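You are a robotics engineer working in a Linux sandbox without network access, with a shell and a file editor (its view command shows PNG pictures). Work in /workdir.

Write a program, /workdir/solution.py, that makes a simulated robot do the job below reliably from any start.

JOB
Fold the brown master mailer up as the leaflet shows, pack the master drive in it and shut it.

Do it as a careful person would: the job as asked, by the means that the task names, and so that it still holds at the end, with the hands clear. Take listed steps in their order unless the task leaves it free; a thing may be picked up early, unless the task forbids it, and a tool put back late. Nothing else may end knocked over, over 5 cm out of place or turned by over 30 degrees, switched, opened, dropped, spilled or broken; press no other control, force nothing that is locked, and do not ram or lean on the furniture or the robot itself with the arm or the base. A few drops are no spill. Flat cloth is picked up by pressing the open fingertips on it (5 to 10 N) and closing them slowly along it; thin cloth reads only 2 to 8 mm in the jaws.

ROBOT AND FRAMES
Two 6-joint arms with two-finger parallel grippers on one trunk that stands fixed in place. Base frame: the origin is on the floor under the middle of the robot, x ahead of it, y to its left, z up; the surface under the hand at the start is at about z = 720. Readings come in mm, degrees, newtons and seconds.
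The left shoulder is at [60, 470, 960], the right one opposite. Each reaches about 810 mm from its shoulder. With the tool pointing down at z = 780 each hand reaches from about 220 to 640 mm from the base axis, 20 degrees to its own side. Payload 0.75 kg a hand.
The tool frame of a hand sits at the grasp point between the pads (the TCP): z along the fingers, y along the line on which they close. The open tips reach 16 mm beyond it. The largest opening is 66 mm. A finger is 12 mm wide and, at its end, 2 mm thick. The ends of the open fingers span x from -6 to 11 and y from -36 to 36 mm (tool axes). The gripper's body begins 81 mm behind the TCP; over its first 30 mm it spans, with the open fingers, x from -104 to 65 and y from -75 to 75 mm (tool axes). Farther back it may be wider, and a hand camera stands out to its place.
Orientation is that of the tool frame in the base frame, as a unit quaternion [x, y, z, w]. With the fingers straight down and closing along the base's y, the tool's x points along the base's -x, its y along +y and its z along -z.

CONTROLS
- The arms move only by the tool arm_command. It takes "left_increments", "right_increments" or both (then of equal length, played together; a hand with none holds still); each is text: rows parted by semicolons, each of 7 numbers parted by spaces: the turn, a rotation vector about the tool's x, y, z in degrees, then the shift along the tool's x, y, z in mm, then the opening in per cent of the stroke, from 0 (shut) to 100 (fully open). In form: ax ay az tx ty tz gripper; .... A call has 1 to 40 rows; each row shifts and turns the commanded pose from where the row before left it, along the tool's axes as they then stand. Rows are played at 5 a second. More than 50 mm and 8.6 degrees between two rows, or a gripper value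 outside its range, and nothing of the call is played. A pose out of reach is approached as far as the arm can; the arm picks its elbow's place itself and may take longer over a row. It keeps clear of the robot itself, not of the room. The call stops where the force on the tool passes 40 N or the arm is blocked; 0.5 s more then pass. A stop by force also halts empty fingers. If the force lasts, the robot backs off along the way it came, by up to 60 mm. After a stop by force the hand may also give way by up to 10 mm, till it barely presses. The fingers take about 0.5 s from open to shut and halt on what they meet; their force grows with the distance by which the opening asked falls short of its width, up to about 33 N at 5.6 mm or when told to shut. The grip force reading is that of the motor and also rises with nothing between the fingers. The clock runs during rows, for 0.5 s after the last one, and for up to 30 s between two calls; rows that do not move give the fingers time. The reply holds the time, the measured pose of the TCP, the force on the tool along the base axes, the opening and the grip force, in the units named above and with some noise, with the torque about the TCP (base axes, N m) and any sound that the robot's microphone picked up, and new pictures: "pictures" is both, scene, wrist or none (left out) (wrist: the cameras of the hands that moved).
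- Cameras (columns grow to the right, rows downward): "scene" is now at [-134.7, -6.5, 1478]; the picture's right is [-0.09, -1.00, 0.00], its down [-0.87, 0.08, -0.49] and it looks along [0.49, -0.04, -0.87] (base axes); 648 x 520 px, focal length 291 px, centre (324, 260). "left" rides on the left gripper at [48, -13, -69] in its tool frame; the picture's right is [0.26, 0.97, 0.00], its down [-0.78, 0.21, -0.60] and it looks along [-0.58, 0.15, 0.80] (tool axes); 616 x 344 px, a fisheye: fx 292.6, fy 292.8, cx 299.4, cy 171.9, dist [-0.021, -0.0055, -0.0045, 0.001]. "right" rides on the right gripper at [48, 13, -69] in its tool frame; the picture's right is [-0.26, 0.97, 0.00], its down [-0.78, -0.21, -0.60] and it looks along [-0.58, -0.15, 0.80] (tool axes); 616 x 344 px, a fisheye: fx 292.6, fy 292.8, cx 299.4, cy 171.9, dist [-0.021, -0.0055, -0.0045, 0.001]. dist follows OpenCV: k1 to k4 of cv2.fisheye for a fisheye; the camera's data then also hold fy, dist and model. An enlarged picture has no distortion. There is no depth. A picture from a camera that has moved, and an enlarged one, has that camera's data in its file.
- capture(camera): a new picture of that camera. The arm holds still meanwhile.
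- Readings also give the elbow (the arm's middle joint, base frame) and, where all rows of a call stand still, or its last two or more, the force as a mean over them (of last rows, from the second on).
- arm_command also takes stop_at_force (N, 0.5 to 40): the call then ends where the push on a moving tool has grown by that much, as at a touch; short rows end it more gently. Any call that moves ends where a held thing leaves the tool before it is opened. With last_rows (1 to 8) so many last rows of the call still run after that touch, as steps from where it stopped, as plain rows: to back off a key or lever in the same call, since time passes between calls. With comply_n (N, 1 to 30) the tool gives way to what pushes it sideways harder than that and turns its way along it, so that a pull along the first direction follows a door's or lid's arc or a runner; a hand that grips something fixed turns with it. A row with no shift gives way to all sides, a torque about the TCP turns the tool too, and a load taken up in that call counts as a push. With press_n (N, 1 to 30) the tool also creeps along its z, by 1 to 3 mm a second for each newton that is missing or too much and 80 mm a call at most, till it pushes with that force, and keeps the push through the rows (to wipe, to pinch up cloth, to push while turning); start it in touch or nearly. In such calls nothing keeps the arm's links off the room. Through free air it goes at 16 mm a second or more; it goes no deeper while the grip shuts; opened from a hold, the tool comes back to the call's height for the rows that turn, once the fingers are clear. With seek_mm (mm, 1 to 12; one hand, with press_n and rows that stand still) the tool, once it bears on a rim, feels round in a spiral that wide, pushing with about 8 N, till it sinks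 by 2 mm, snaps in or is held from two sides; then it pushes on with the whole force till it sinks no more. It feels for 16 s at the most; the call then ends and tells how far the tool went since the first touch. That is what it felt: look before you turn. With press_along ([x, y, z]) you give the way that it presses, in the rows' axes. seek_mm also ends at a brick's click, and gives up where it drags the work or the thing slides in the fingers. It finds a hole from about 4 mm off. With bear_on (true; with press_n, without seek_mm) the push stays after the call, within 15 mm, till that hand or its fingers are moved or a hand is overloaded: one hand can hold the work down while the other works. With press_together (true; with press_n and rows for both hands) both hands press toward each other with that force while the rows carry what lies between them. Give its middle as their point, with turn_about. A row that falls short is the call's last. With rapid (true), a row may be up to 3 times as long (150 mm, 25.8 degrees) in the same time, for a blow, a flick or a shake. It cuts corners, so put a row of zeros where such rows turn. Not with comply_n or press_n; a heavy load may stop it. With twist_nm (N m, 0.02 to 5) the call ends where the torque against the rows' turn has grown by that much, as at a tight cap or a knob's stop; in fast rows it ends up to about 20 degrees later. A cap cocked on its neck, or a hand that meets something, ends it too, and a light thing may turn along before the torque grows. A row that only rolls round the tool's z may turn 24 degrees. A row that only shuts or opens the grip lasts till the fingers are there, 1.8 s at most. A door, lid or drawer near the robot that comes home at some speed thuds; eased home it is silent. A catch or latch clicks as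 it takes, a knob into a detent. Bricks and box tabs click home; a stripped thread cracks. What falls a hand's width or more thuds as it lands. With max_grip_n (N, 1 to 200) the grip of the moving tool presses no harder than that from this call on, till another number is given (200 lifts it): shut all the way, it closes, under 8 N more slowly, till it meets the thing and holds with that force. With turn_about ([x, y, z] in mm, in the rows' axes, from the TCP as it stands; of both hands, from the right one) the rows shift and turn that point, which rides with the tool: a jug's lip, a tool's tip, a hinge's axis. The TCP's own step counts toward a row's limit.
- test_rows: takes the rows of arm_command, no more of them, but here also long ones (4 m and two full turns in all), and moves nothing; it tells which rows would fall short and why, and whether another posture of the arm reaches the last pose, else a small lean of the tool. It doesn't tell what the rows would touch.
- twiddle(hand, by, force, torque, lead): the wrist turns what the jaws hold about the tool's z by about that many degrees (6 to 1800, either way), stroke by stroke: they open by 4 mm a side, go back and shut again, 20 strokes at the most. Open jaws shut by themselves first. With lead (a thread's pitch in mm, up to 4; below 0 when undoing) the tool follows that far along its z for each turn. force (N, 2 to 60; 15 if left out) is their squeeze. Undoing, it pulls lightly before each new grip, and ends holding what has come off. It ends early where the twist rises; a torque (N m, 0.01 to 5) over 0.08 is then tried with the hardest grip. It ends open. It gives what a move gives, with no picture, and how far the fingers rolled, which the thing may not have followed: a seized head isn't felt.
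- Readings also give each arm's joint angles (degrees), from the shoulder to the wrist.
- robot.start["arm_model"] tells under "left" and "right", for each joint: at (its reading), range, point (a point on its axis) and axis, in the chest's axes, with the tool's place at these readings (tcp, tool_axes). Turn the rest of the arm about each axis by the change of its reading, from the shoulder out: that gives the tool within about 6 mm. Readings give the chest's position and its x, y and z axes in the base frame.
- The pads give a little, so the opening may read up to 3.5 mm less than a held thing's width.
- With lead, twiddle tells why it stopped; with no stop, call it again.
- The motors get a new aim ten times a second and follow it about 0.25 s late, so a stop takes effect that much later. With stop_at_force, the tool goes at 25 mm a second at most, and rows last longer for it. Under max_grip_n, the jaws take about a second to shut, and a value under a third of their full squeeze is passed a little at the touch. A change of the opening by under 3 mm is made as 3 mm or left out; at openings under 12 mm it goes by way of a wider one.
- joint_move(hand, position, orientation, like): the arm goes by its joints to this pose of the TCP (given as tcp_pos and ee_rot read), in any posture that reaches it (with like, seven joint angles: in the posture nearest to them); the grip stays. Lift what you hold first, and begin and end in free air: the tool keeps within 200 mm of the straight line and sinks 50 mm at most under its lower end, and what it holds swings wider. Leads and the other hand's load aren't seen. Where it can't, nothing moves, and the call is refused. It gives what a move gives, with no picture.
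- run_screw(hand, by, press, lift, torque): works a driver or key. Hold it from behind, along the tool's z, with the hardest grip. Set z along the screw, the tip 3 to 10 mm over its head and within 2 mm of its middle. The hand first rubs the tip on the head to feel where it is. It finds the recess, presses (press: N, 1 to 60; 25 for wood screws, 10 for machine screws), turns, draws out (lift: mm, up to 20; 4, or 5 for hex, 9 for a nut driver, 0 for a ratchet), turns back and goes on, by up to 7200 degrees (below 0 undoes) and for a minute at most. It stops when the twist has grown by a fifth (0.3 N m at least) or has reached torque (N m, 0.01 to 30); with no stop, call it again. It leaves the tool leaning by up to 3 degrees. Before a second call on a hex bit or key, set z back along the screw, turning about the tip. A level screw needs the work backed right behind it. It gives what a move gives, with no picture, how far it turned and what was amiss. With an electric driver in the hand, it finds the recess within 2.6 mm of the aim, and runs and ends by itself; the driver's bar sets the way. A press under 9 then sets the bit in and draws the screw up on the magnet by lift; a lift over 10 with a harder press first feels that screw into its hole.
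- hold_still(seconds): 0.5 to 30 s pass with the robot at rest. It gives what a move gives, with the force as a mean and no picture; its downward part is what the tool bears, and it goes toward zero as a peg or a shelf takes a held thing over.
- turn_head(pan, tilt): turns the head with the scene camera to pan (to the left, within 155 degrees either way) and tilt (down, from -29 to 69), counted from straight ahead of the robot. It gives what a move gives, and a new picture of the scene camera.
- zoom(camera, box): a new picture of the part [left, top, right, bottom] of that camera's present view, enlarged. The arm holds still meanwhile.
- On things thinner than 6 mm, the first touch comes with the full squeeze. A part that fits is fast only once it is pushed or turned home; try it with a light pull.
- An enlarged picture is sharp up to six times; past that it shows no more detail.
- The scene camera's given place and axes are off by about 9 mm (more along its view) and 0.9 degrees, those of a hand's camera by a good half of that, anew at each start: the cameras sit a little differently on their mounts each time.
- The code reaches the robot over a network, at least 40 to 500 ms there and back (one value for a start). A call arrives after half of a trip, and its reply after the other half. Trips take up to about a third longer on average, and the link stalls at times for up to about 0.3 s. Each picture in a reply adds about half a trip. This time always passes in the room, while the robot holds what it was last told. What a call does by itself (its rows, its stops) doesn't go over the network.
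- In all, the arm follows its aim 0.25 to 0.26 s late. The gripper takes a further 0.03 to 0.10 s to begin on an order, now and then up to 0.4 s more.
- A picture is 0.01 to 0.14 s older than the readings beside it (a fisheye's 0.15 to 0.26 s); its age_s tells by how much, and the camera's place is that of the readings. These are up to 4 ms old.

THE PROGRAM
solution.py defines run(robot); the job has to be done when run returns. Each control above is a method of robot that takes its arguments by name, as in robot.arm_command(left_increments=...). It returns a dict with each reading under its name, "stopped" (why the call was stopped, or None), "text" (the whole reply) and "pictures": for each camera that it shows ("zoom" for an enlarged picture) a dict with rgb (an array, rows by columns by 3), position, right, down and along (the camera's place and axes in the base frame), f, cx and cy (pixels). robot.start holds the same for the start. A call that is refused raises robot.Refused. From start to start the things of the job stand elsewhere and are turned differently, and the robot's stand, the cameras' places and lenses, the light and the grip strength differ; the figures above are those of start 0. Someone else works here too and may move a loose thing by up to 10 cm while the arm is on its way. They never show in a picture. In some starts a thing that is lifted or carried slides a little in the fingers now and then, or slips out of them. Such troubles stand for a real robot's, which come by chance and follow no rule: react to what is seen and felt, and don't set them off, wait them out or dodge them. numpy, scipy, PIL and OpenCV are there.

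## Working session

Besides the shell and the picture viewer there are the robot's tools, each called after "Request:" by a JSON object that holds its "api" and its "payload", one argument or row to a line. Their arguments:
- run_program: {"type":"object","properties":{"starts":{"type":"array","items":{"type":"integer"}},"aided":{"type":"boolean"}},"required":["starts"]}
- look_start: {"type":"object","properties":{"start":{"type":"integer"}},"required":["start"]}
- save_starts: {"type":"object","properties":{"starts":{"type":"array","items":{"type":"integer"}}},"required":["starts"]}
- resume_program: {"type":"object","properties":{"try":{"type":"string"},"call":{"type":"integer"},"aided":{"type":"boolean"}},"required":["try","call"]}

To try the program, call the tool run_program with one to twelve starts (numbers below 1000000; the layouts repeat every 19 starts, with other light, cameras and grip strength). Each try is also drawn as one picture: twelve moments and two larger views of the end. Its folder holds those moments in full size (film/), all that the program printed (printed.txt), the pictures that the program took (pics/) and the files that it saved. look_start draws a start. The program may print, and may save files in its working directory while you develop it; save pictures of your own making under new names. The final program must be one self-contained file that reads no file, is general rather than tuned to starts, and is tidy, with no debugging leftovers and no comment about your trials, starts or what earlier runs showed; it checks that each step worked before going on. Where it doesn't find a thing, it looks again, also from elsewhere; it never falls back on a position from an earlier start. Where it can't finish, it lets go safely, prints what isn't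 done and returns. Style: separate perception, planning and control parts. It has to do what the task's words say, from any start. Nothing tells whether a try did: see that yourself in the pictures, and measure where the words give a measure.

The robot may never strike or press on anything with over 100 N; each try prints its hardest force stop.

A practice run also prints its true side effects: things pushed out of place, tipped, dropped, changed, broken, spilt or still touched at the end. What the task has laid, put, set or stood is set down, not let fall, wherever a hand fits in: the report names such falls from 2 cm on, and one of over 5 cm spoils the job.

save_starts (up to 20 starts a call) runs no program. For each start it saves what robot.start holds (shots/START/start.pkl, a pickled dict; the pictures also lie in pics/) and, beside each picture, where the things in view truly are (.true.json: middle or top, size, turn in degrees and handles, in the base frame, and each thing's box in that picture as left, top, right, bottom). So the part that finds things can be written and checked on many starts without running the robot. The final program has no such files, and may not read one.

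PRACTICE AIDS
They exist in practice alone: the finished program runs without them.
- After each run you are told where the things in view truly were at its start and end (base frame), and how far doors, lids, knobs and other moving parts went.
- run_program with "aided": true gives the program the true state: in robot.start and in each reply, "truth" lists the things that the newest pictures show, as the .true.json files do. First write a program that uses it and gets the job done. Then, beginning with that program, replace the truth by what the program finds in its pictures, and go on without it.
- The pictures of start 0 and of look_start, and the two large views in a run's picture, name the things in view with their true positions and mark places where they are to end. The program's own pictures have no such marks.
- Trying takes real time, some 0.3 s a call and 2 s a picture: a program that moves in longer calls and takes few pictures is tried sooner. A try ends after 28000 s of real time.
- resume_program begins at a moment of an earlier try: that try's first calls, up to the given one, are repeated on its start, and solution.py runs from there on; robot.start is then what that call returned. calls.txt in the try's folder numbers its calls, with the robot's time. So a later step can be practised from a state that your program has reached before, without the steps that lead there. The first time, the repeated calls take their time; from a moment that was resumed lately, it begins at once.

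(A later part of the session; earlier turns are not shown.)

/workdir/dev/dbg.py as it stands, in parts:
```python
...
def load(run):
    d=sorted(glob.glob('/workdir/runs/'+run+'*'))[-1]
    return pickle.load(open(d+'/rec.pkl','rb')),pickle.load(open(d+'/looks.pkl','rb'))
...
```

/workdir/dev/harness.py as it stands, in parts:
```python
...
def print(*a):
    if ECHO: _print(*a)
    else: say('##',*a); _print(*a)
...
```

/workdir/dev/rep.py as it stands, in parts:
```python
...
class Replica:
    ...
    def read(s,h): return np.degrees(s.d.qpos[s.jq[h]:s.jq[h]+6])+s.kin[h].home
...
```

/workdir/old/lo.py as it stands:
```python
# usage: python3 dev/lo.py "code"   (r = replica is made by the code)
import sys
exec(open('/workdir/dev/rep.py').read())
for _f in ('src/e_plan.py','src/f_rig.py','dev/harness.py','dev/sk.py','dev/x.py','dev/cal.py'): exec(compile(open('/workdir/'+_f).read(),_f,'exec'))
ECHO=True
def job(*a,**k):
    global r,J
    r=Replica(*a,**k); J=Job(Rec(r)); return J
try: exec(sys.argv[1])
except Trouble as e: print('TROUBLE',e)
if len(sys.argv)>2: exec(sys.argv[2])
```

```bash
cd /workdir; for d in runs/04[23]_start*; do echo "== $d"; grep -E "roll_side|seat_tabs| slide" $d/out.txt | awk '/roll_side/{f=1} f' | sed -n '5,20p' | grep -E "\|r .*" | grep -E "ro=|rt=|ri=|click" | head -5 | cut -c1-170; done
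```

```text
== runs/042_start39
156 384 roll_side (379 111 -90) B=85 rbe=88 ro=79 rt=44 ri=83 |r 58 -10 46 e -1 -2 7 F 10 -2 -6 o47 
157 386 slide (377 54 -90) rt=50 ri=74 |l -37 -56 32 e -3 1 -2 F 2 2 0 o2 |r 58 -10 47 e -5 -1 8 F 4 -2 -2 o46 
159 391 seat_tabs (372 48 -90) rbe=89 rfe=89 ro=89 rt=75 ri=96 |r 85 -9 34 e -6 -5 2 F 9 -1 3 o12 
160 394 seat_tabs (374 49 -90) rt=87 ri=93 |r 87 -9 34 e -5 -3 4 F -4 3 -3 o11 heard: click, click
161 398 seat_tabs (373 49 -91) B=88 rt=85 |r 193 -24 130 e 2 1 -0 F 2 -2 2 o0 
== runs/042_start46
150 366 roll_side (383 135 -91) rfe=89 rt=98 ri=50 ro=89 |r 60 -3 28 e 6 -3 -11 F 7 -1 -1 o47 
151 369 slide (370 46 -90) rt=90 ri=38 ro=87 |l -41 -49 36 e 1 4 2 F 3 3 -3 o2 |r 53 -1 39 e -2 0 -0 F 5 -1 1 o46 
153 374 seat_tabs (366 41 -91 t1) rt=95 ri=65 ro=89 |r 79 0 31 e -5 -3 -1 F 8 -1 -0 o17 
154 376 seat_tabs (368 42 -90) B=88 rfe=94 rt=77 ri=90 ro=91 rbe=94 |r 81 0 33 e -4 0 3 F -6 3 -6 o17 
155 380 seat_tabs (369 44 -89) rfe=90 rt=84 ri=96 rbe=90 |r 85 0 31 e -1 3 1 F -8 4 -4 o13 heard: click, click
== runs/042_start53
150 343 roll_side (390 141 -91) B=86 rbe=89 rfe=89 ro=88 rt=85 ri=76 |r 73 -12 24 e 8 -4 -15 F 8 -1 2 o46 
151 345 slide (376 57 -89) ro=85 rt=74 ri=58 |l -33 -55 33 e -1 2 -1 F 0 1 -1 o2 |r 63 -10 40 e -3 -1 0 F 5 -2 2 o46 
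153 350 seat_tabs (372 53 -90) ro=90 rt=71 ri=105 |r 90 -8 32 e -6 -4 0 F 7 -2 2 o10 
154 352 seat_tabs (373 53 -89) rt=80 ri=101 |r 91 -8 31 e -4 -2 1 F -4 2 -2 o11 heard: click, click
== runs/042_start56
150 367 roll_side (377 146 -91) rbe=108 ro=75 rt=85 ri=25 |r 59 -7 55 e -5 -1 15 F 7 0 -12 o47 
151 370 slide (376 60 -89) rt=84 ri=28 |l -34 -53 33 e -5 3 -1 F 5 2 -1 o2 |r 59 -8 55 e -9 1 16 F 4 -2 -7 o47 
153 375 seat_tabs (372 52 -90) B=91 rbe=90 rfe=90 ro=90 rt=70 ri=110 |r 89 -8 36 e -6 -3 4 F 8 -3 0 o9 
154 378 seat_tabs (373 53 -89) rt=80 ri=100 |r 90 -8 34 e -5 -1 4 F -4 3 -5 o11 heard: click, click
== runs/042_start59
174 369 roll_side (393 99 -91) rbe=102 ro=75 rt=71 ri=45 |r 47 -17 52 e -5 -4 13 F 9 -1 -9 o48 
175 371 slide (383 46 -89) rt=68 ri=49 |l -48 -59 31 e -4 5 -3 F 3 2 -1 o2 |r 47 -16 52 e -7 0 13 F 5 -2 -4 o48 
177 375 seat_tabs (380 41 -90 t1) B=91 rbe=90 ro=90 ri=110 rw=-1 |r 77 -15 37 e -7 -3 5 F 7 -1 -1 o9 
178 378 seat_tabs (380 41 -90) rt=80 ri=100 |r 79 -15 35 e -5 -2 5 F -5 3 -5 o11 heard: click, click
== runs/042_start64
167 401 roll_side (381 88 -89) B=85 rbe=90 ro=89 rt=94 ri=61 rfe=89 |r 71 -13 25 e 7 -3 -14 F 4 0 -2 o46 
168 402 slide (378 55 -90) lid=-7 ro=86 rt=83 ri=48 |l -34 -59 34 e 0 -1 -0 F 4 1 -1 o2 |r 61 -13 37 e -3 -3 -2 F 5 -2 2 o46 
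170 408 seat_tabs (375 52 -90) ro=89 rt=81 ri=86 |r 89 -10 29 e -5 -3 -3 F 7 -2 0 o14 
171 410 seat_tabs (377 53 -89) ro=90 ri=100 |r 93 -10 30 e -3 0 0 F -6 2 -4 o11 heard: click, click
== runs/042_start66
158 339 roll_side (380 116 -89) B=85 rbe=87 rt=45 ro=72 ri=76 |r 64 -12 50 e -4 -1 11 F 10 -2 -8 o48 
161 346 seat_tabs (374 55 -89) B=88 rbe=89 rt=76 ro=89 ri=95 |r 91 -13 34 e -6 -5 2 F 8 0 0 o12 
162 348 seat_tabs (374 55 -88) rt=83 ro=90 ri=97 |r 93 -13 33 e -4 -3 3 F -5 3 -4 o11 heard: click, click
== runs/042_start74
191 450 roll_side (356 133 -87) B=86 rbe=90 ro=76 rt=52 ri=71 |r 54 -8 47 e -4 -4 8 F 9 -1 -6 o47 
194 458 seat_tabs (370 47 -90) B=88 rbe=89 ro=89 rt=76 ri=94 |r 84 -7 33 e -6 -5 1 F 6 -2 0 o12 
195 461 seat_tabs (372 48 -90) ro=90 rt=81 ri=99 |r 87 -6 33 e -4 -3 3 F -4 2 -1 o11 heard: click, click
== runs/043_start76
159 341 roll_side (383 37 -90) rbe=89 ro=89 rt=93 ri=62 |r 62 -16 28 e 8 -2 -12 F 3 1 -4 o46 
160 342 slide (380 42 -89) ro=86 rt=82 ri=46 |l -46 -57 32 e 2 0 -2 F -4 -3 2 o2 |r 47 -13 38 e -4 -1 -2 F -1 1 -2 o46 
162 347 seat_tabs (376 43 -90) ro=89 rt=72 ri=103 |r 81 -11 31 e -5 -3 -1 F 5 -1 3 o11 
163 349 seat_tabs (378 44 -89 t1) rt=80 ri=100 |r 82 -11 31 e -4 1 1 F -6 2 -4 o11 heard: click, click
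== runs/043_start79
159 359 roll_side (385 108 -90) rbe=89 ro=89 rt=98 ri=53 |r 67 -12 30 e 5 -6 -9 F 7 -1 1 o46 
160 361 slide (375 54 -88) F=89 ro=86 rt=87 ri=40 |l -37 -50 36 e 1 4 2 F 3 1 -3 o2 |r 58 -11 42 e -4 -2 2 F 5 -1 1 o46 
162 366 seat_tabs (371 48 -89 t1) ro=89 rt=97 ri=63 |r 83 -11 33 e -8 -7 1 F 7 -2 0 o16 
163 368 seat_tabs (372 49 -88) rbe=94 rfe=94 ro=91 rt=81 ri=84 |r 84 -11 34 e -8 -4 4 F -5 3 -5 o18 
164 371 seat_tabs (373 50 -88) rbe=90 rfe=90 ri=100 |r 88 -11 32 e -4 -2 2 F -5 4 -4 o14 heard: click, click
== runs/043_start80
151 320 roll_side (376 46 -91) rbe=89 ro=84 rt=31 ri=105 rfe=89 |r 62 -5 38 e -1 -3 -1 F 7 0 -8 o46 
152 321 slide (368 51 -91 t1) rt=62 ri=77 |l -37 -52 31 e 1 -2 -3 F -3 -2 2 o2 |r 60 0 36 e 0 -1 -3 F -2 1 -1 o46 
154 326 seat_tabs (362 49 -91) ro=90 rt=70 ri=110 |r 88 3 32 e -4 -6 0 F 7 0 1 o9 
155 328 seat_tabs (367 52 -90 t1) rt=80 ri=100 |r 89 2 37 e -6 1 7 F -3 2 -6 o11 heard: click, click
== runs/043_start81
151 340 roll_side (378 36 -90) rbe=90 ro=89 rt=96 ri=60 |r 68 -10 27 e 9 -1 -12 F 2 1 -3 o46 
152 341 slide (375 48 -90 t1) ro=87 rt=87 ri=45 |l -41 -55 30 e 0 -2 -4 F -1 0 3 o2 |r 56 -7 37 e 0 1 -2 F -2 1 -2 o46 
154 346 seat_tabs (369 46 -90) ro=89 ri=78 |r 84 -5 32 e -6 -4 -0 F 8 -2 1 o15 
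155 348 seat_tabs (374 50 -90) ro=90 rt=79 ri=102 |r 87 -5 33 e -6 1 3 F -1 1 -4 o11 
156 351 seat_tabs (374 50 -89 t1) |r 88 -4 34 e -5 3 4 F -4 3 -5 o12 heard: click, click
== runs/043_start82
143 320 roll_side (382 133 -91) B=88 rbe=103 rfe=88 ro=74 rt=76 ri=37 |r 48 -5 53 e -4 -1 14 F 5 1 -11 o48 
144 322 slide (374 48 -90) rt=75 ri=40 |l -46 -53 31 e -6 3 -3 F 4 2 -2 o2 |r 48 -4 53 e -8 2 13 F 4 -1 -5 o47 
146 327 seat_tabs (370 43 -91) B=91 lid=-8 rbe=90 ro=90 rt=65 ri=115 |r 78 -1 39 e -7 0 7 F 8 -2 -0 o9 
147 329 seat_tabs rfe=90 rt=82 ri=98 |r 79 0 37 e -6 1 7 F -6 3 -8 o11 heard: click, click
148 334 seat_tabs (370 42 -91) rt=80 |r 185 -19 130 e 1 1 -0 F 1 -2 2 o0 
== runs/043_start87
143 384 roll_side (390 136 -91) B=89 rbe=121 ro=76 rt=83 ri=28 |r 53 -10 54 e -7 0 14 F 6 1 -11 o47 
146 393 seat_tabs (379 52 -89) B=92 lid=-8 rbe=125 ro=90 rt=-16 ri=130 rw=-1 |r 77 -10 51 e -17 3 19 F 8 -3 -7 o23 
147 396 seat_tabs rbe=122 ro=88 rt=8 ri=110 |r 79 -11 56 e -16 2 26 F -7 6 -23 o23 
148 399 seat_tabs (382 54 -88) rbe=120 ro=89 rt=20 ri=100 |r 82 -11 61 e -14 7 31 F -6 6 -26 o9 
149 404 seat_tabs (378 43 -90) B=88 rt=5 ri=54 |r 186 -28 129 e 1 3 -1 F 2 -4 1 o0 
== runs/043_start88
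129 314 roll_side (383 104 -93) B=90 rbe=114 ro=76 rt=76 ri=38 |r 50 -7 53 e -7 -4 13 F 8 0 -10 o48 
132 321 seat_tabs (372 48 -91) B=92 ro=88 rt=-9 ri=129 lid=-11 |r 74 -6 47 e -17 -4 15 F 8 -2 -5 o29 
133 323 seat_tabs (374 50 -90) B=90 rbe=90 ro=91 rt=38 ri=130 |r 82 -6 46 e -11 0 16 F -5 4 -18 o12 
134 326 seat_tabs rt=59 ri=120 |r 83 -6 42 e -9 0 12 F -3 3 -14 o11 
135 331 seat_tabs (370 39 -92) B=89 rfe=89 rt=7 ri=56 |r 181 -18 129 e -1 0 -1 F 2 -2 2 o0 
== runs/043_start89
143 325 roll_side (390 110 -88) rbe=89 ro=88 rt=66 ri=90 |r 66 -17 28 e 7 -3 -12 F 6 -1 2 o46 
144 327 slide (380 53 -89) rfe=89 ro=84 rt=68 ri=68 |l -39 -61 34 e -2 0 -0 F 2 2 -0 o2 |r 58 -15 39 e -3 -2 -0 F 4 -2 2 o46 
146 332 seat_tabs (375 47 -90) ro=90 rt=70 ri=110 |r 85 -14 32 e -5 -7 -0 F 8 -1 1 o9 
147 334 seat_tabs (377 49 -89) rt=80 ri=100 |r 87 -14 30 e -4 -2 0 F -4 1 -3 o12 heard: click, click
== runs/043_start92
159 388 roll_side (390 126 -92) rfe=89 ro=82 rt=48 ri=84 |r 60 -12 41 e 1 -6 2 F 8 0 -7 o47 
160 391 slide (374 52 -88) rt=54 ri=75 |l -38 -53 33 e -1 3 -1 F 0 1 -0 o2 |r 59 -12 43 e -2 -4 4 F 5 -1 -1 o46 
162 397 seat_tabs (371 48 -90) rbe=89 ro=89 rt=73 ri=100 |r 85 -10 32 e -5 -7 0 F 8 -2 -0 o11 
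163 399 seat_tabs (372 48 -89) rt=80 |r 87 -10 31 e -4 -5 1 F -2 2 -2 o12 heard: click, click
```

```bash
cd /workdir; cat dev/lo.py; ls dev; cat dev/dbg.py | head -30
```

```text
# usage: python3 dev/lo.py "code"
import sys,glob
exec(open('/workdir/dev/rep.py').read())
for _f in sorted(glob.glob('/workdir/src/[d-g]_*.py'))+['/workdir/dev/harness.py']: exec(compile(open(_f).read(),_f,'exec'))
ECHO=True; Eyes=TruthEyes
class _C: touches=[]
def _gb(s):
    s.withdraw(); s.calibration=_C(); s.look()
Job.get_bearings=_gb; Job.calibrate=lambda s:s.look()
def job(*a,**k):
    global r
    r=Replica(*a,**k); J=Job(Rec(r)); J.get_bearings(); return J
def go(first,last,*a,**k):
    J=job(*a,**k); J.place=J.eyes.pose if first>1 else None; J.locked={s for s in HAND if J.angle(('inner',s))>80}
    for name,step in J.steps()[first:last]:
        print('==',name)
        if not J.attempt(name,step): break
TRAY={"front":90,"back":88,"lid":-6,**{(k,s):90 for k in ("front ear","back ear","outer","top","inner") for s in (-1,1)}}
try: exec(sys.argv[1])
except Trouble as e: print('TROUBLE',e)
if len(sys.argv)>2: exec(sys.argv[2])
an1.py
an2.py
an3.py
an4.py
an5.py
an6.py
an7.py
an8.py
cal.py
ctl.py
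dbg.py
e1.py
e10.py
e11.py
e12.py
e13.py
e2.py
e3.py
e4.py
e5.py
e6.py
e7.py
e8.py
e9.py
fit0.py
geo.py
harness.py
he_004_start12.pkl
he_004_start5.pkl
kin.py
lay.py
lib0.py
lo.py
mc.py
mk.sh
mon.py
plat.py
rect.py
rep.py
sh.sh
sk.py
sleeves.json
tab.py
v0.py
v1.py
x.py
import sys,glob,pickle,numpy as np,cv2
src=''.join(open(f).read() for f in sorted(glob.glob('/workdir/src/[a-g]_*.py')))
exec(compile(src,'sol','exec'))
np.set_printoptions(precision=1,suppress=True,linewidth=220)
def load(run):
    d=sorted(glob.glob('/workdir/runs/'+run+'*'))[-1]
    return pickle.load(open(d+'/rec.pkl','rb')),pickle.load(open(d+'/looks.pkl','rb'))
def pal(L):
    p=Palette.__new__(Palette); p.__dict__.update(L['pal']); return p
def pic(rec,i): return rec[i][2]['pictures'].get('zoom') or rec[i][2]['pictures']['scene']
def draw(im,view,solids,col):
    for s in solids:
        h=cv2.convexHull(np.round(view.project(s)*16).astype(np.int32)); cv2.polylines(im,[h],True,col,1,cv2.LINE_AA,4)
def evim(e): return np.dstack([np.uint8((np.clip(e,-1,1)+1)*127)]*3)
def grid(ims,n,w=640,name='t'):
    out=[]; h=int(w*.803)
    for im in ims:
        s=min(w/im.shape[1],h/im.shape[0]); im=cv2.resize(im,None,fx=s,fy=s,interpolation=cv2.INTER_AREA if s<1 else cv2.INTER_CUBIC)
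        o=np.zeros((h,w,3),np.uint8); o[:min(h,im.shape[0]),:min(w,im.shape[1])]=im[:h,:w]; out.append(o)
    while len(out)%n: out.append(out[0]*0)
    cv2.imwrite('/workdir/pics/%s.png'%name,np.vstack([np.hstack(out[i:i+n]) for i in range(0,len(out),n)])[...,::-1])
def tdrive(r):
    for x in r.get('truth',[]):
        if x['name']=='master drive': return x
def showlook(rec,L,ev=None):
    p=pic(rec,L['i']); v=View(p,L['mount'],[PLATFORM,*L.get('clutter',[]),*L['screens']]); P=pal(L); e=P.card(v) if ev is None else ev(P,v)
    pose,A,share=L['out']; S=mailer_solids(pose,A); ee=evim(e); draw(ee,v,S,(0,120,255))
    w,n=outline_samples(v,S); sp=w@v.project(np.vstack(S)); sc=v.scale(S[0][0]); off,cl=find_steps(e,sp,n,3*sc,5*sc); vis=sample(v.open,sp)>0
    for s,o,c,vv in zip(sp,off,cl,vis):
        if vv: cv2.circle(ee,tuple(s.round().astype(int).tolist()),2,(0,255,0) if c and abs(o)<2.5*sc else (255,0,0),-1)
```

View /workdir/runs/043_start87/film.png

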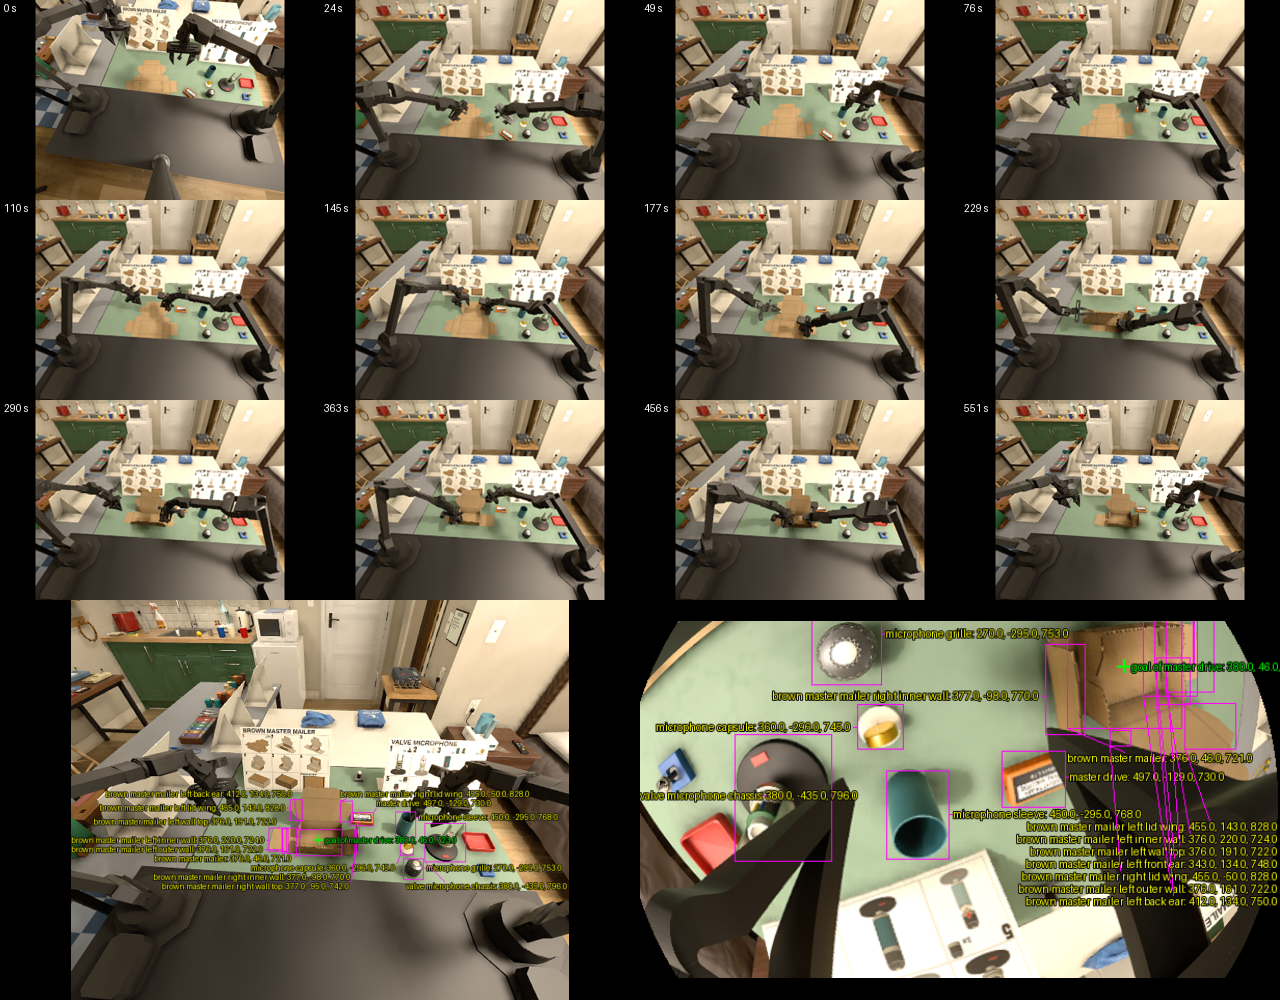

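```bash
cd /workdir; cat dev/rep.py; for d in runs/04[23]_start*; do echo "== $d"; grep -E "roll_side|seat_tabs" $d/out.txt | grep -E "lo=|lt=|li=|click" | grep -v "|r" | tail -n +2 | head -4 | cut -c1-150; done
```

```text
# local replica of robot + blank (design aid)
import mujoco, pickle, json, sys, os
for _f in ('a_math','b_model','c_arm'): exec(open('/workdir/src/%s.py'%_f).read())
from scipy.spatial import ConvexHull
def pname(n): return n if isinstance(n,str) else ('l ' if n[1]<0 else 'r ')+n[0]
TN={'front':'front wall','back':'back wall','lid':'lid','tuck':'tuck flap','front ear':'front ear','back ear':'back ear','outer':'outer wall','top':'wall top','inner':'inner wall','wing':'lid wing'}
def tname(n): return 'brown master mailer '+(TN[n] if isinstance(n,str) else HAND[n[1]]+' '+TN[n[0]])
def S(v): return ' '.join('%.6f'%x for x in np.ravel(v))
def quat(R): q=Rotation.from_matrix(R).as_quat(); return S([q[3],*q[:3]])
LEN={'front':170,'back':170,'lid':154,'tuck':143,'front ear':48,'back ear':48,'outer':116,'top':109,'inner':109,'wing':100}
class Refused(Exception): pass
class Replica:
    Refused=Refused
    def __init__(s,start=12,pose=None,drive=None,ang={},seed=0,err=0.,kcrease=2.8e-5,mucard=.5):
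        st=pickle.load(open('/workdir/shots/%d/start.pkl'%start,'rb')); tr={x['name']:x for x in json.load(open('/workdir/shots/%d/pics/000_scene.true.json'%start))['things']}
        s.rng=np.random.default_rng(seed); b=tr['brown master mailer']; d=tr['master drive']
        pose=pose or (*b['centre'][:2],b['yaw']); drive=drive or (*d['centre'][:2],d['yaw'])
        s.kin={h:Kinematics(st['arm_model'][h],np.array([0,0,960.])) for h in ('left','right')}
        meshes=[]; 
        def mesh(V): meshes.append('<mesh name="m%d" vertex="%s"/>'%(len(meshes),S(np.array(V)/1000))); return 'm%d'%(len(meshes)-1)
        def body(n):
            par,p,o,out=PANELS[n]; out=np.array(out,float); k=n if isinstance(n,str) else n[0]
            parts=[out]
            if k=='inner': parts=[out[np.abs(out[:,0])<199]]
            if 'ear' in k: out[:,1]=np.sign(out[:,1])*np.maximum(np.abs(out[:,1]),62.5)
            if k=='front': parts=[out[(out[:,0]>9)],out[out[:,0]<-9],np.array([(-10,-56.5),(10,-56.5),(10,-100),(-10,-100)])]; parts[0]=np.r_[parts[0],[[10,-56.5]]]; parts[1]=np.r_[parts[1],[[-10,-56.5]]]
            x='<body name="%s"'%pname(n)+(' pos="%s" quat="%s"><freejoint name="box"/>'%(S([pose[0]/1e3,pose[1]/1e3,.72]),quat(turn((0,0,1),pose[2])[:3,:3])) if par is None else
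               '><joint name="%s" pos="%s" axis="%s" armature="4e-5" damping=".004" stiffness="%f" frictionloss="%f" solreffriction=".004 1" solimpfriction=".999 .9999 .001"/>'%(pname(n),S([p[0]/1e3,p[1]/1e3,.0015]),S([o[1],-o[0],0]),kcrease*LEN[k]*57.3,kcrease*LEN[k]*7.5))
            for i,P in enumerate(parts): x+='<geom name="%s#%d" type="mesh" mesh="%s" density="170" friction="%f .002 .0001" rgba=".75 .55 .33 1"/>'%(pname(n),i,mesh([(*q,z) for q in P for z in (0,3)]),mucard)
            return x+''.join(body(c) for c in PANELS if PANELS[c][0]==n)+'</body>'
        def box(nm,x,y,z,c='.25 .25 .28'): return '<geom name="%s" type="box" pos="%s" size="%s" rgba="%s 1" mass=".05" friction=".6 .002 .0001"/>'%(nm,S([np.mean(a)/1e3 for a in (x,y,z)]),S([abs(a[1]-a[0])/2e3 for a in (x,y,z)]),c)
        arms='';act=''; s.mount={}
        for h,K in s.kin.items():
            x=''
            for j in range(6):
                x+='<body name="%s%d" gravcomp="1"><joint name="%s%d" pos="%s" axis="%s" armature="%f" damping="%f" solreffriction=".004 1" solimpfriction=".98 .99 .001" frictionloss=".1"/><inertial pos="%s" mass=".3" diaginertia=".001 .001 .001"/>'%(h,j,h,j,S(K.points[j]/1e3),S(K.axes[j]),[.1,.3,.2,.03,.03,.02][j],STIFFNESS[j]*57.3e-3*.09,S(K.points[j]/1e3))
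                if j in(1,2,4): x+='<geom name="%s link%d" type="capsule" fromto="%s" size="%f" rgba=".3 .3 .35 1"/>'%(h,j,S([K.points[j]/1e3,(K.points[{1:2,2:4}[j]] if j<4 else (K.points[4]+K.points[5])/2)/1e3]),.028)
                act+='<position name="%s%d" joint="%s%d" kp="%f"/>'%(h,j,h,j,STIFFNESS[j]*57.3e-3)
            E=frame(spin(err*s.rng.normal(0,1,3)*[.6,.6,3]),err*s.rng.normal(0,1,3)*[1.2,1.2,.8]); s.mount[h]=E; T=K.tool@E
            x+='<body name="%s tool" gravcomp="1" pos="%s" quat="%s">'%(h,S(T[:3,3]/1e3),quat(T[:3,:3]))
            x+=box(h+' rail',(-25,25),(-75,75),(-100,-75))+box(h+' motor',(-25,25),(-28,28),(-140,-100))+box(h+' d405',(-113,-60),(-22,22),(-142,-98),'.6 .6 .65')+box(h+' mount',(-60,-25),(-18,18),(-130,-100))+box(h+' cam',(25,65),(-22,22),(-93,-70),'.2 .3 .6')
            for g in (1,-1):
                x+='<body name="%s f%d" gravcomp="1"><joint name="%s f%d" type="slide" axis="0 %d 0" range="0 .033" armature=".5" damping="60"/>'%(h,g,h,g,g)
                sec=[(16,-2,10,0,2),(0,-6,13,0,9),(-50,-24,33,5.5,29),(-75,-24,33,8,30)]
                for i in range(3): x+='<geom name="%s finger%d_%d" type="mesh" mesh="%s" mass=".02" friction="1 .005 .0001" condim="4" rgba=".15 .15 .15 1"/>'%(h,g,i,mesh([(a,g*b,z) for z,x0,x1,y0,y1 in sec[i:i+2] for a in (x0,x1) for b in (y0,y1)]))
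                x+='</body>'
            act+='<position name="%s g" joint="%s f1" kp="24000" forcerange="-66 66"/>'%(h,h)
            arms+=x+'</body>'*7
        xml='''<mujoco><compiler angle="radian"/><option timestep=".001" integrator="implicitfast" cone="elliptic" impratio="100"/>
<default><geom solref=".004 1" solimp=".98 .999 .0005"/></default><asset>%s</asset><worldbody>
<geom name="table" type="plane" pos="0 0 .72" size="1 1 .1" friction=".5 .002 .0001" rgba=".45 .6 .45 1"/>%s%s%s%s
<body name="drive" pos="%s" quat="%s"><freejoint name="drive"/><geom name="drive" type="box" size=".048 .027 .0105" mass=".12" friction=".5 .002 .0001" rgba="1 .45 .1 1"/></body></worldbody>
<contact>%s</contact><equality>%s</equality><actuator>%s</actuator></mujoco>'''
        card=body('base')
        xml=xml%(''.join(meshes),box('platform',(-100,178),(-380,380),(760,833),'.5 .5 .5'),box('leaflet',(625,630),(-500,500),(720,960),'.9 .9 .85'),card,arms,S([drive[0]/1e3,drive[1]/1e3,.7306]),quat(turn((0,0,1),drive[2])[:3,:3]),
            ''.join('<exclude body1="%s f1" body2="%s f-1"/><exclude body1="%s4" body2="%s tool"/><exclude body1="%s2" body2="%s4"/>'%((h,)*6) for h in s.kin),''.join('<joint joint1="%s f1" joint2="%s f-1" solref=".004 1"/>'%(h,h) for h in s.kin),act)
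        m=s.m=mujoco.MjModel.from_xml_string(xml); d=s.d=mujoco.MjData(m)
        s.cr=[n for n in PANELS if n!='base']; s.cq=np.array([m.joint(pname(n)).qposadr[0] for n in s.cr]); s.cj=np.array([m.joint(pname(n)).id for n in s.cr]); s.a0=np.array([ang.get(n,0.) for n in s.cr],float); d.qpos[s.cq]=np.radians(s.a0)
        s.jq={h:m.joint(h+'0').qposadr[0] for h in s.kin}; s.jd={h:m.joint(h+'0').dofadr[0] for h in s.kin}; s.ja={h:m.actuator(h+'0').id for h in s.kin}
        s.cmd={h:K.tool.copy() for h,K in s.kin.items()}; s.q={h:K.home.copy() for h,K in s.kin.items()}; s.g={h:66. for h in s.kin}; s.gs=dict(s.g); s.latched=set(); s.events=[]; s.touch={}; s.old={}; s.peak=0
        for h in s.kin: d.qpos[s.jq[h]+6:s.jq[h]+8]=.033; s.aim(h,s.q[h]); s.fric(h)
        s.owner=[m.geom(i).name.split(' ')[0] if m.geom(i).name.split(' ')[0] in s.kin else None for i in range(m.ngeom)]
        s.film=[]; s.wait(.3); s.start=s.reply(); s.start['arm_model']=st['arm_model']; s.start['pictures']=st['pictures']
    def aim(s,h,q): s.d.ctrl[s.ja[h]:s.ja[h]+6]=np.radians(q-s.kin[h].home)
    def fric(s,h):
        sag,band=s.kin[h].droop(s.q[h]); i=s.jd[h]; s.d.qfrc_applied[i:i+6]=sag*STIFFNESS/1e3; s.m.dof_frictionloss[i:i+6]=band*STIFFNESS/1e3
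    def tick(s):
        d=s.d
        for h in s.kin: s.gs[h]+=np.clip(s.g[h]-s.gs[h],-2.6,2.6); d.ctrl[s.ja[h]+6]=(s.gs[h] if s.gs[h]>0 else -3)/2e3
        a=np.degrees(d.qpos[s.cq]); e=a-s.a0; y=np.where(e*s.a0>=0,17+.626*np.abs(s.a0),17+.2*np.abs(s.a0)); ov=np.abs(e)-y
        s.a0+=np.sign(e)*(np.maximum(ov,0)*.02/4.5/1.626+np.maximum(ov-9,0)/1.626*.3)
        sp=s.a0.copy()
        for sd_ in (LEFT,RIGHT):
            ii=[s.cr.index((k,sd_)) for k in ('outer','top','inner')]
            if sd_ not in s.latched and abs(a[ii[0]]-90)<8 and abs(a[ii].sum()-270)<4: s.latched.add(sd_); s.events.append('click'); s.m.jnt_stiffness[s.cj[ii]]=3
            if sd_ in s.latched: sp[ii]=90
        s.m.qpos_spring[s.cq]=np.radians(sp); mujoco.mj_step(s.m,d,20)
    def forces(s):
        F={h:np.zeros(3) for h in s.kin}; f=np.zeros(6); d=s.d
        for i in range(d.ncon):
            c=d.contact[i]; o=s.owner[c.geom1],s.owner[c.geom2]
            if not(o[0] or o[1]): continue
            mujoco.mj_contactForce(s.m,d,i,f); w=c.frame.reshape(3,3).T@f[:3]
            if o[0]: F[o[0]]-=w
            if o[1]: F[o[1]]+=w
            if f[0]>.3:
                n=[s.m.geom(g).name.split('#')[0] for g in (c.geom1,c.geom2)]; n=[x.replace('left ','L.').replace('right ','R.').replace('finger1_','f+').replace('finger-1_','f-') for x in n]
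                n=[x[:-1] if x[2:4] in('f+','f-') else x for x in n]; k='/'.join(n if o[0] else n[::-1]); s.touch[k]=max(s.touch.get(k,0),f[0])
        return F
    def wait(s,t):
        for i in range(int(t/.02)): s.tick()
    def read(s,h): return np.degrees(s.d.qpos[s.jq[h]:s.jq[h]+6])+s.kin[h].home
    def bpose(s,n): b=s.d.body(n); return frame(b.xmat.reshape(3,3),b.xpos*1e3)
    def truth(s):
        T=s.bpose('base'); out=[dict(name='brown master mailer',centre=list(apply(T,[0,0,1.5])),yaw=round(yaw_of(T),1),tilt=round(np.degrees(np.arccos(min(1,T[2,2])))))]
        D=s.bpose('drive'); out.append(dict(name='master drive',centre=list(D[:3,3]),yaw=yaw_of(D),tilt=round(np.degrees(np.arccos(min(1,D[2,2]))))))
        for n,i in zip(s.cr,s.cq):
            p=PANELS[n][1]; v={'back ear':83.5,'front ear':-83.5}.get(n[0],p[1])
            out.append(dict(name=tname(n),now=np.degrees(s.d.qpos[i]),pivot=list(apply(s.bpose(pname(n)),[p[0],v,1.5]))))
        return out
    def reply(s,stopped=None):
        F=s.forces(); r=dict(stopped=stopped,time=s.d.time,truth=s.truth(),pictures={},text=' '.join(s.events+([stopped] if stopped else [])+['%s:%.0f'%kv for kv in s.touch.items() if kv[0] not in s.old or kv[1]>s.old[kv[0]]*1.4+2])); s.events=[]; s.old=s.touch; s.touch={}
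        r['chest position']=[0,0,960.]
        for h,K in s.kin.items():
            q=s.read(h); T=K.chain(q)[0]
            r.update({h+'_tcp_pos':list(T[:3,3]),h+'_ee_rot':list(Rotation.from_matrix(T[:3,:3]).as_quat()),h+'_wrist_force':list(F[h]),h+'_opening':s.d.qpos[s.jq[h]+6]*2e3,h+'_joint angles':list(np.insert(q,2,0))})
        s.film.append(s.d.qpos.copy()); return r
    def follow(s,Q,G,dt=.2):
        n=int(round(dt/.02)); F0=s.forces()
        for i in range(len(next(iter(Q.values())))):
            for h in Q:
                if G: s.g[h]=G[h][i]
            for k in range(n):
                for h in Q: s.aim(h,s.q[h]+(Q[h][i]-s.q[h])*(k+1)/n)
                s.tick()
                if k%3==2:
                    F=s.forces(); f=max(np.linalg.norm(F[h]) for h in Q); s.peak=max(s.peak,f)
                    if f>40:
                        for h in Q: s.q[h]=s.read(h); s.cmd[h]=s.kin[h].chain(s.q[h])[0]; s.aim(h,s.q[h])
                        s.wait(.5); return s.reply('force')
            for h in Q: s.q[h]=Q[h][i]; s.fric(h)
        s.wait(.7); return s.reply()
    def arm_command(s,pictures='none',**kw):
        Q={};G={}
        for h,K in s.kin.items():
            if h+'_increments' not in kw: continue
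            rows=np.array([[float(x) for x in r.split()] for r in kw[h+'_increments'].split(';')]); q=s.q[h]; Q[h]=[]; G[h]=rows[:,6]*.66
            if len(rows)>40 or np.linalg.norm(rows[:,:3],axis=1).max()>8.6 or np.linalg.norm(rows[:,3:6],axis=1).max()>50: raise Refused('rows')
            for r in rows:
                s.cmd[h]=s.cmd[h]@frame(spin(r[:3]),r[3:6]); q,e=K.solve(s.cmd[h],q)
                if e>.5 or (q<K.limits[:,0]).any() or (q>K.limits[:,1]).any(): s.events.append('LIMIT %s %s'%(h,q.round()))
                q=np.clip(q,*K.limits.T); Q[h].append(q)
        return s.follow(Q,G)
    def joint_move(s,hand,position,orientation,like=None):
        T=frame(Rotation.from_quat(orientation).as_matrix(),position); K=s.kin[hand]; q,e=K.solve(T,np.array(like)[JOINTS] if like is not None else s.q[hand])
        if e>.5 or (q<K.limits[:,0]).any() or (q>K.limits[:,1]).any(): raise Refused('joint_move %s'%q.round())
        s.cmd[hand]=T; n=int(np.abs(q-s.q[hand]).max()/12)+4
        return s.follow({hand:[s.q[hand]+(q-s.q[hand])*(i+1)/n for i in range(n)]},None)
    def hold_still(s,seconds): s.wait(seconds); return s.reply()
    def capture(s,camera): r=s.reply(); r['pictures']={'scene':s.start['pictures']['scene']}; return r
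    def zoom(s,camera,box): return s.reply()
    def turn_head(s,pan,tilt): return s.capture('scene')
    def render(s,k,eye=(-260,-330,300),at=(0,0,50),f=1.25,w=440,h=330):
        d=mujoco.MjData(s.m); d.qpos[:]=s.film[k]; mujoco.mj_kinematics(s.m,d); b=d.body('base'); T=on_table(*b.xpos[:2]*1e3,yaw_of(b.xmat.reshape(3,3)))
        E=apply(T,eye); z=unit(apply(T,at)-E); x=unit(np.cross(z,[0,0,1])); y=np.cross(z,x); X,Y=np.meshgrid(np.arange(w)-w/2,np.arange(h)-h/2)
        V=z*f*w+X[...,None]*x+Y[...,None]*y; V/=np.linalg.norm(V,axis=2,keepdims=True); gid=np.zeros(w*h,np.int32); D=np.zeros(w*h); N=np.zeros(w*h*3)
        s.m.geom_group[s.m.geom('platform').id]=3; s.m.geom_group[s.m.geom('leaflet').id]=3
        mujoco.mj_multiRay(s.m,d,E/1e3,V.ravel(),np.array([1,1,1,0,0,0],np.uint8),1,-1,gid,D,N,w*h,10.)
        N=N.reshape(h,w,3); gid=gid.reshape(h,w); im=s.m.geom_rgba[gid][...,:3]*(.55+.45*np.abs(N@unit([-.5,.3,.8])))[...,None]+.05
        bid=s.m.geom_bodyid[gid]; ed=(bid!=np.roll(bid,1,0))|(bid!=np.roll(bid,1,1)); im[ed]*=.3
        im=(np.clip(im,0,1)*255).astype(np.uint8)[...,::-1].copy(); cv2.putText(im,str(k),(4,16),0,.55,(255,255,255),2); return im
    def sheet(s,ks,n=3,**kw):
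        ims=[s.render(k,**kw) for k in ks]
        while len(ims)%n: ims.append(ims[0]*0)
        cv2.imwrite('/workdir/pics/t.png',np.vstack([np.hstack(ims[i:i+n]) for i in range(0,len(ims),n)]))
== runs/042_start39
172 428 roll_side (371 48 -91) lbe=89 lfe=89 lo=85 lt=73 li=61 |l -57 -9 38 e 1 -1 -1 F -4 1 -4 o47 
173 432 seat_tabs (366 51 -91) lo=89 lt=87 li=77 |l -82 -7 32 e 7 -3 0 F -6 -1 0 o15 
174 434 seat_tabs (369 49 -92) lo=90 lt=72 li=108 |l -86 -7 34 e 4 0 4 F 4 2 -7 o11 
175 438 seat_tabs (370 49 -91) lt=81 li=99 |l -87 -7 32 e 3 0 2 F 5 3 -3 o13 heard: click, click
== runs/042_start46
167 414 roll_side (371 41 -90) lbe=89 lo=78 lt=39 li=86 lfe=89 |l -55 -3 45 e 6 -1 6 F -5 2 -10 o46 
168 418 seat_tabs (367 44 -90) lo=89 lt=73 li=101 F=90 |l -86 -2 33 e 7 -4 1 F -6 0 0 o11 
169 420 seat_tabs (370 43 -90) lt=86 li=94 |l -88 -2 33 e 6 0 3 F 2 2 -3 o11 heard: click, click
170 425 seat_tabs (369 44 -90) B=89 lt=84 |l -192 -19 131 e 0 2 1 F 0 0 -2 o0 
== runs/042_start53
166 384 roll_side (376 53 -90) lbe=89 lo=86 lt=84 li=50 lfe=89 |l -51 -10 37 e -1 -1 -2 F -2 1 -4 o46 
167 387 seat_tabs (372 56 -90) lo=89 lt=95 li=66 |l -75 -7 32 e 7 -2 0 F -5 -1 -0 o16 
168 390 seat_tabs (374 54 -91) lo=90 lt=72 li=108 |l -79 -7 33 e 3 2 3 F 3 2 -7 o11 
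169 393 seat_tabs (374 55 -90) lt=80 li=100 |l -80 -6 32 e 3 2 2 F 3 2 -3 o13 heard: click, click
== runs/042_start56
168 414 roll_side (372 52 -89) lfe=89 lo=85 lbe=89 lt=79 li=53 |l -54 -8 39 e 0 -1 -1 F -4 -1 -4 o47 
169 418 seat_tabs (369 55 -89) lo=89 lt=94 li=67 |l -79 -5 33 e 7 -3 1 F -6 -1 4 o16 
170 420 seat_tabs (370 54 -90) lfe=94 lo=91 lbe=94 lt=75 li=93 |l -81 -5 34 e 6 -1 4 F 5 3 -6 o16 
171 423 seat_tabs (371 54 -90) lfe=90 lbe=90 lt=80 li=100 |l -84 -5 32 e 2 0 2 F 6 3 -4 o13 heard: click, click
== runs/042_start59
190 411 roll_side (382 39 -91) lbe=89 lfe=89 lo=82 lt=38 li=94 |l -61 -14 40 e 3 0 0 F -6 0 -8 o47 
191 414 seat_tabs (378 43 -90) lo=90 lt=70 li=110 |l -90 -12 30 e 4 -3 -2 F -6 -2 0 o9 
192 416 seat_tabs (379 42 -91) lt=80 li=100 |l -92 -12 30 e 3 0 -0 F 4 3 -4 o11 heard: click, click
== runs/042_start64
183 445 roll_side (372 52 -90) lfe=89 lbe=89 lo=86 lt=75 li=62 |l -53 -16 37 e -1 -3 -3 F -3 1 -4 o47 
184 449 seat_tabs (367 55 -90) lo=89 lt=87 li=77 |l -77 -13 33 e 6 -3 1 F -7 -2 0 o15 
185 452 seat_tabs (369 54 -91) lo=90 lt=77 li=103 |l -80 -13 34 e 3 -1 4 F 4 3 -6 o11 
186 455 seat_tabs (370 54 -91) lt=81 li=99 |l -81 -13 32 e 3 -1 2 F 5 2 -3 o13 heard: click, click
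== runs/042_start66
174 379 roll_side (371 56 -87) lbe=89 lfe=89 lo=86 lt=82 li=51 |l -52 -10 38 e -2 -2 -2 F -3 2 -4 o47 
175 383 seat_tabs (366 59 -87) lo=89 lt=93 li=68 |l -77 -7 32 e 4 -4 -0 F -4 0 4 o16 
176 386 seat_tabs (368 57 -88) lo=90 lt=69 li=111 |l -81 -7 34 e 2 0 4 F 5 4 -8 o11 
177 389 seat_tabs (370 57 -88) lt=81 li=100 |l -82 -7 32 e 2 1 2 F 4 3 -4 o13 heard: click, click
== runs/042_start74
207 494 roll_side lbe=89 lt=79 li=54 lo=86 |l -60 -11 35 e -2 -2 -4 F -4 0 -4 o47 
208 498 seat_tabs (365 52 -90) lt=93 li=68 lfe=90 lo=89 |l -85 -7 31 e 4 -3 -1 F -5 -2 0 o16 
209 501 seat_tabs (367 50 -91) lt=70 li=110 lo=90 |l -90 -7 32 e 1 0 2 F 6 2 -6 o11 
210 504 seat_tabs (368 50 -91) lt=80 li=100 |l -90 -7 30 e 0 1 -0 F 5 2 -4 o13 heard: click, click
== runs/043_start76
175 382 roll_side (381 43 -90) lbe=89 lo=87 lt=85 li=53 lfe=89 |l -64 -17 37 e -1 -3 -3 F -3 0 -3 o47 
176 386 seat_tabs (376 47 -90) lo=89 lt=90 li=73 |l -86 -14 32 e 7 -6 -0 F -6 -1 0 o16 
177 389 seat_tabs (379 45 -91) lo=90 lt=80 li=100 |l -90 -14 32 e 5 -1 2 F 6 4 -6 o11 heard: click, click
178 393 seat_tabs (379 45 -90) li=99 |l -194 -36 129 e 0 -2 -1 F 0 1 -1 o0 
== runs/043_start79
176 404 roll_side (376 49 -88) lbe=89 lo=87 lt=85 li=52 lfe=89 |l -55 -7 37 e 0 -3 -3 F -3 0 -3 o47 
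177 408 seat_tabs (371 53 -88) lo=89 lt=94 li=68 |l -78 -2 32 e 7 -3 -0 F -6 -2 0 o16 
178 411 seat_tabs (373 52 -89) lo=90 lt=71 li=109 |l -83 -2 33 e 4 0 3 F 5 5 -9 o12 
179 415 seat_tabs lt=80 li=100 |l -83 -2 31 e 3 0 1 F 4 2 -4 o14 heard: click, click
== runs/043_start80
167 359 roll_side lbe=89 lfe=89 lo=87 lt=82 li=56 |l -53 -4 35 e -1 -1 -4 F -2 0 -5 o47 
168 363 seat_tabs (365 54 -90) lo=89 lt=91 li=71 |l -77 -1 31 e 8 -2 -1 F -5 -2 3 o16 
169 365 seat_tabs (367 53 -91) lo=90 lt=75 li=105 |l -81 -2 33 e 4 1 3 F 4 2 -7 o12 
170 369 seat_tabs lt=80 li=100 |l -83 -2 31 e 3 1 1 F 6 3 -5 o14 heard: click, click
== runs/043_start81
168 384 roll_side lbe=89 lfe=89 lo=88 lt=98 li=48 |l -61 -16 33 e -3 -4 -6 F -3 0 -3 o47 
169 388 seat_tabs (373 54 -90) lt=93 li=69 |l -80 -13 31 e 8 -7 -1 F -7 -1 -0 o16 
170 390 seat_tabs (376 53 -91) lo=90 lt=72 li=108 |l -85 -12 32 e 5 -3 2 F 4 5 -10 o12 
171 394 seat_tabs (377 53 -90) lt=80 li=101 |l -85 -12 30 e 4 -3 -0 F 2 3 -4 o14 heard: click, click
== runs/043_start82
159 360 roll_side (372 43 -91) lbe=89 lo=85 lt=72 li=65 lfe=89 |l -63 -8 37 e -1 -2 -2 F -3 2 -4 o46 
160 364 seat_tabs (368 46 -92) lo=89 lt=86 li=79 |l -88 -7 32 e 6 -4 -0 F -6 -2 -0 o15 
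161 366 seat_tabs (369 45 -92) lo=90 lt=79 li=102 |l -92 -6 32 e 3 -1 2 F 4 4 -8 o11 
162 370 seat_tabs (370 45 -92) lt=80 li=100 |l -92 -7 32 e 2 0 2 F 5 3 -5 o13 heard: click, click
== runs/043_start87
165 437 roll_side (378 52 -90 t11) lo=6 |l -46 -58 45 e 0 -1 0 F -2 -2 3 o2 
190 502 roll_side (372 48 -91 t10) B=83 lo=6 |l -45 -58 45 e 1 -1 -0 F -2 -2 3 o2 
== runs/043_start88
151 360 roll_side (374 50 -91 t9) lo=6 |l -44 -53 44 e 1 1 -1 F -2 -2 2 o2 
176 416 roll_side (374 52 -89 t9) lo=6 |l -43 -53 43 e 0 1 -2 F -3 -2 2 o2 
== runs/043_start89
159 367 roll_side (378 48 -89) lbe=89 lo=87 lfe=89 lt=86 li=51 |l -58 -15 38 e -2 -2 -2 F -3 1 -3 o46 
160 370 seat_tabs (372 53 -89) lo=89 lt=97 li=63 |l -80 -13 35 e 6 -5 3 F -7 0 3 o16 
161 372 seat_tabs (374 51 -90) lo=90 lt=80 li=85 |l -80 -13 36 e 6 -3 6 F 2 2 -6 o17 
162 375 seat_tabs (375 51 -89) li=101 |l -84 -13 34 e 2 -2 4 F 4 3 -6 o13 heard: click, click
== runs/043_start92
175 434 roll_side (374 48 -90) lbe=89 lfe=89 lo=86 lt=80 li=56 |l -57 -7 38 e -1 0 -1 F -2 1 -5 o47 
176 438 seat_tabs (369 52 -90) lo=89 lt=97 li=63 |l -78 -5 34 e 7 -3 2 F -5 0 1 o16 
177 441 seat_tabs (371 51 -91) lo=90 lt=80 li=85 |l -79 -5 35 e 7 0 5 F 2 3 -6 o18 
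178 445 seat_tabs (372 50 -91) li=100 |l -84 -5 33 e 3 1 3 F 2 3 -2 o13 heard: click, click
```

```bash
cd /workdir; for d in runs/04[23]_start*; do python3 - "$d" <<'EOF'
import sys,pickle,re
d=sys.argv[1]; L=open(d+'/out.txt').read().split('\n')
n=[int(l.split()[0]) for l in L if ' roll_side' in l][:5]
rec=pickle.load(open(d+'/rec.pkl','rb')); A={}
def upd(i):
    for x in rec[i][2].get('truth',[]):
        if 'now' in x: A[x['name'].replace('brown master mailer ','')]=x['now']
for i in range(n[3]+1): upd(i)
a=[A[k] for k in ('front wall','back wall','right front ear','right back ear')]
upd(n[4]); b=[A[k] for k in ('front wall','back wall','right front ear','right back ear','right outer wall','right wall top','right inner wall')]
print(d[5:],a,b,[l for l in L if l.startswith('%d '%n[4])][0].split('|')[1][:36])
EOF
done
```

```text
042_start39 [89.4, 87.0, 91.1, 81.4] [89.4, 85.0, 90.1, 87.7, 79.0, 43.6, 82.8] r 58 -10 46 e -1 -2 7 F 10 -2 -6 o47
042_start46 [90.1, 88.0, 79.3, 89.7] [89.2, 88.0, 89.4, 89.4, 88.6, 98.3, 49.7] r 60 -3 28 e 6 -3 -11 F 7 -1 -1 o47 
042_start53 [90.0, 86.6, 91.2, 86.8] [90.1, 86.4, 89.4, 89.3, 88.5, 85.0, 75.9] r 73 -12 24 e 8 -4 -15 F 8 -1 2 o46 
042_start56 [89.5, 87.5, 92.1, 85.1] [89.2, 87.4, 92.1, 108.1, 74.8, 85.0, 25.4] r 59 -7 55 e -5 -1 15 F 7 0 -12 o47 
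042_start59 [90.4, 87.2, 90.5, 85.8] [90.3, 88.0, 90.5, 101.6, 74.7, 71.1, 44.9] r 47 -17 52 e -5 -4 13 F 9 -1 -9 o48
042_start64 [89.4, 88.3, 91.4, 80.2] [89.2, 84.9, 89.4, 89.5, 88.7, 94.1, 61.0] r 71 -13 25 e 7 -3 -14 F 4 0 -2 o46 
042_start66 [89.4, 87.4, 90.3, 80.8] [89.1, 85.1, 90.3, 86.7, 72.4, 45.4, 75.6] r 64 -12 50 e -4 -1 11 F 10 -2 -8 o4
042_start74 [89.6, 87.7, 92.4, 82.5] [89.4, 86.2, 92.3, 90.3, 76.5, 51.9, 70.6] r 54 -8 47 e -4 -4 8 F 9 -1 -6 o47 
043_start76 [90.0, 84.4, 90.5, 85.4] [89.6, 84.7, 90.5, 89.4, 89.3, 93.3, 62.0] r 62 -16 28 e 8 -2 -12 F 3 1 -4 o46 
043_start79 [91.2, 86.5, 90.6, 86.5] [90.3, 85.9, 89.4, 89.4, 88.6, 97.8, 53.4] r 67 -12 30 e 5 -6 -9 F 7 -1 1 o46 
043_start80 [90.3, 85.9, 91.2, 82.7] [90.4, 85.5, 89.1, 88.6, 84.1, 30.8, 105.0] r 62 -5 38 e -1 -3 -1 F 7 0 -8 o46 
043_start81 [90.4, 84.0, 90.4, 87.4] [90.5, 85.3, 89.4, 89.9, 88.7, 95.7, 60.4] r 68 -10 27 e 9 -1 -12 F 2 1 -3 o46 
043_start82 [90.2, 87.9, 79.6, 84.7] [90.0, 87.7, 88.4, 102.8, 74.4, 76.5, 37.4] r 48 -5 53 e -4 -1 14 F 5 1 -11 o48 
043_start87 [90.2, 87.2, 91.6, 87.3] [89.9, 89.2, 91.6, 121.0, 75.5, 82.8, 28.5] r 53 -10 54 e -7 0 14 F 6 1 -11 o47 
043_start88 [90.4, 87.5, 90.9, 87.4] [90.3, 89.7, 91.0, 113.7, 75.9, 76.1, 37.9] r 50 -7 53 e -7 -4 13 F 8 0 -10 o48 
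043_start89 [89.5, 86.7, 90.7, 84.0] [88.8, 86.6, 89.3, 89.2, 87.6, 66.0, 89.8] r 66 -17 28 e 7 -3 -12 F 6 -1 2 o46 
043_start92 [89.4, 87.5, 91.4, 87.8] [89.5, 87.4, 89.4, 88.6, 82.1, 47.9, 83.9] r 60 -12 41 e 1 -6 2 F 8 0 -7 o47 
```

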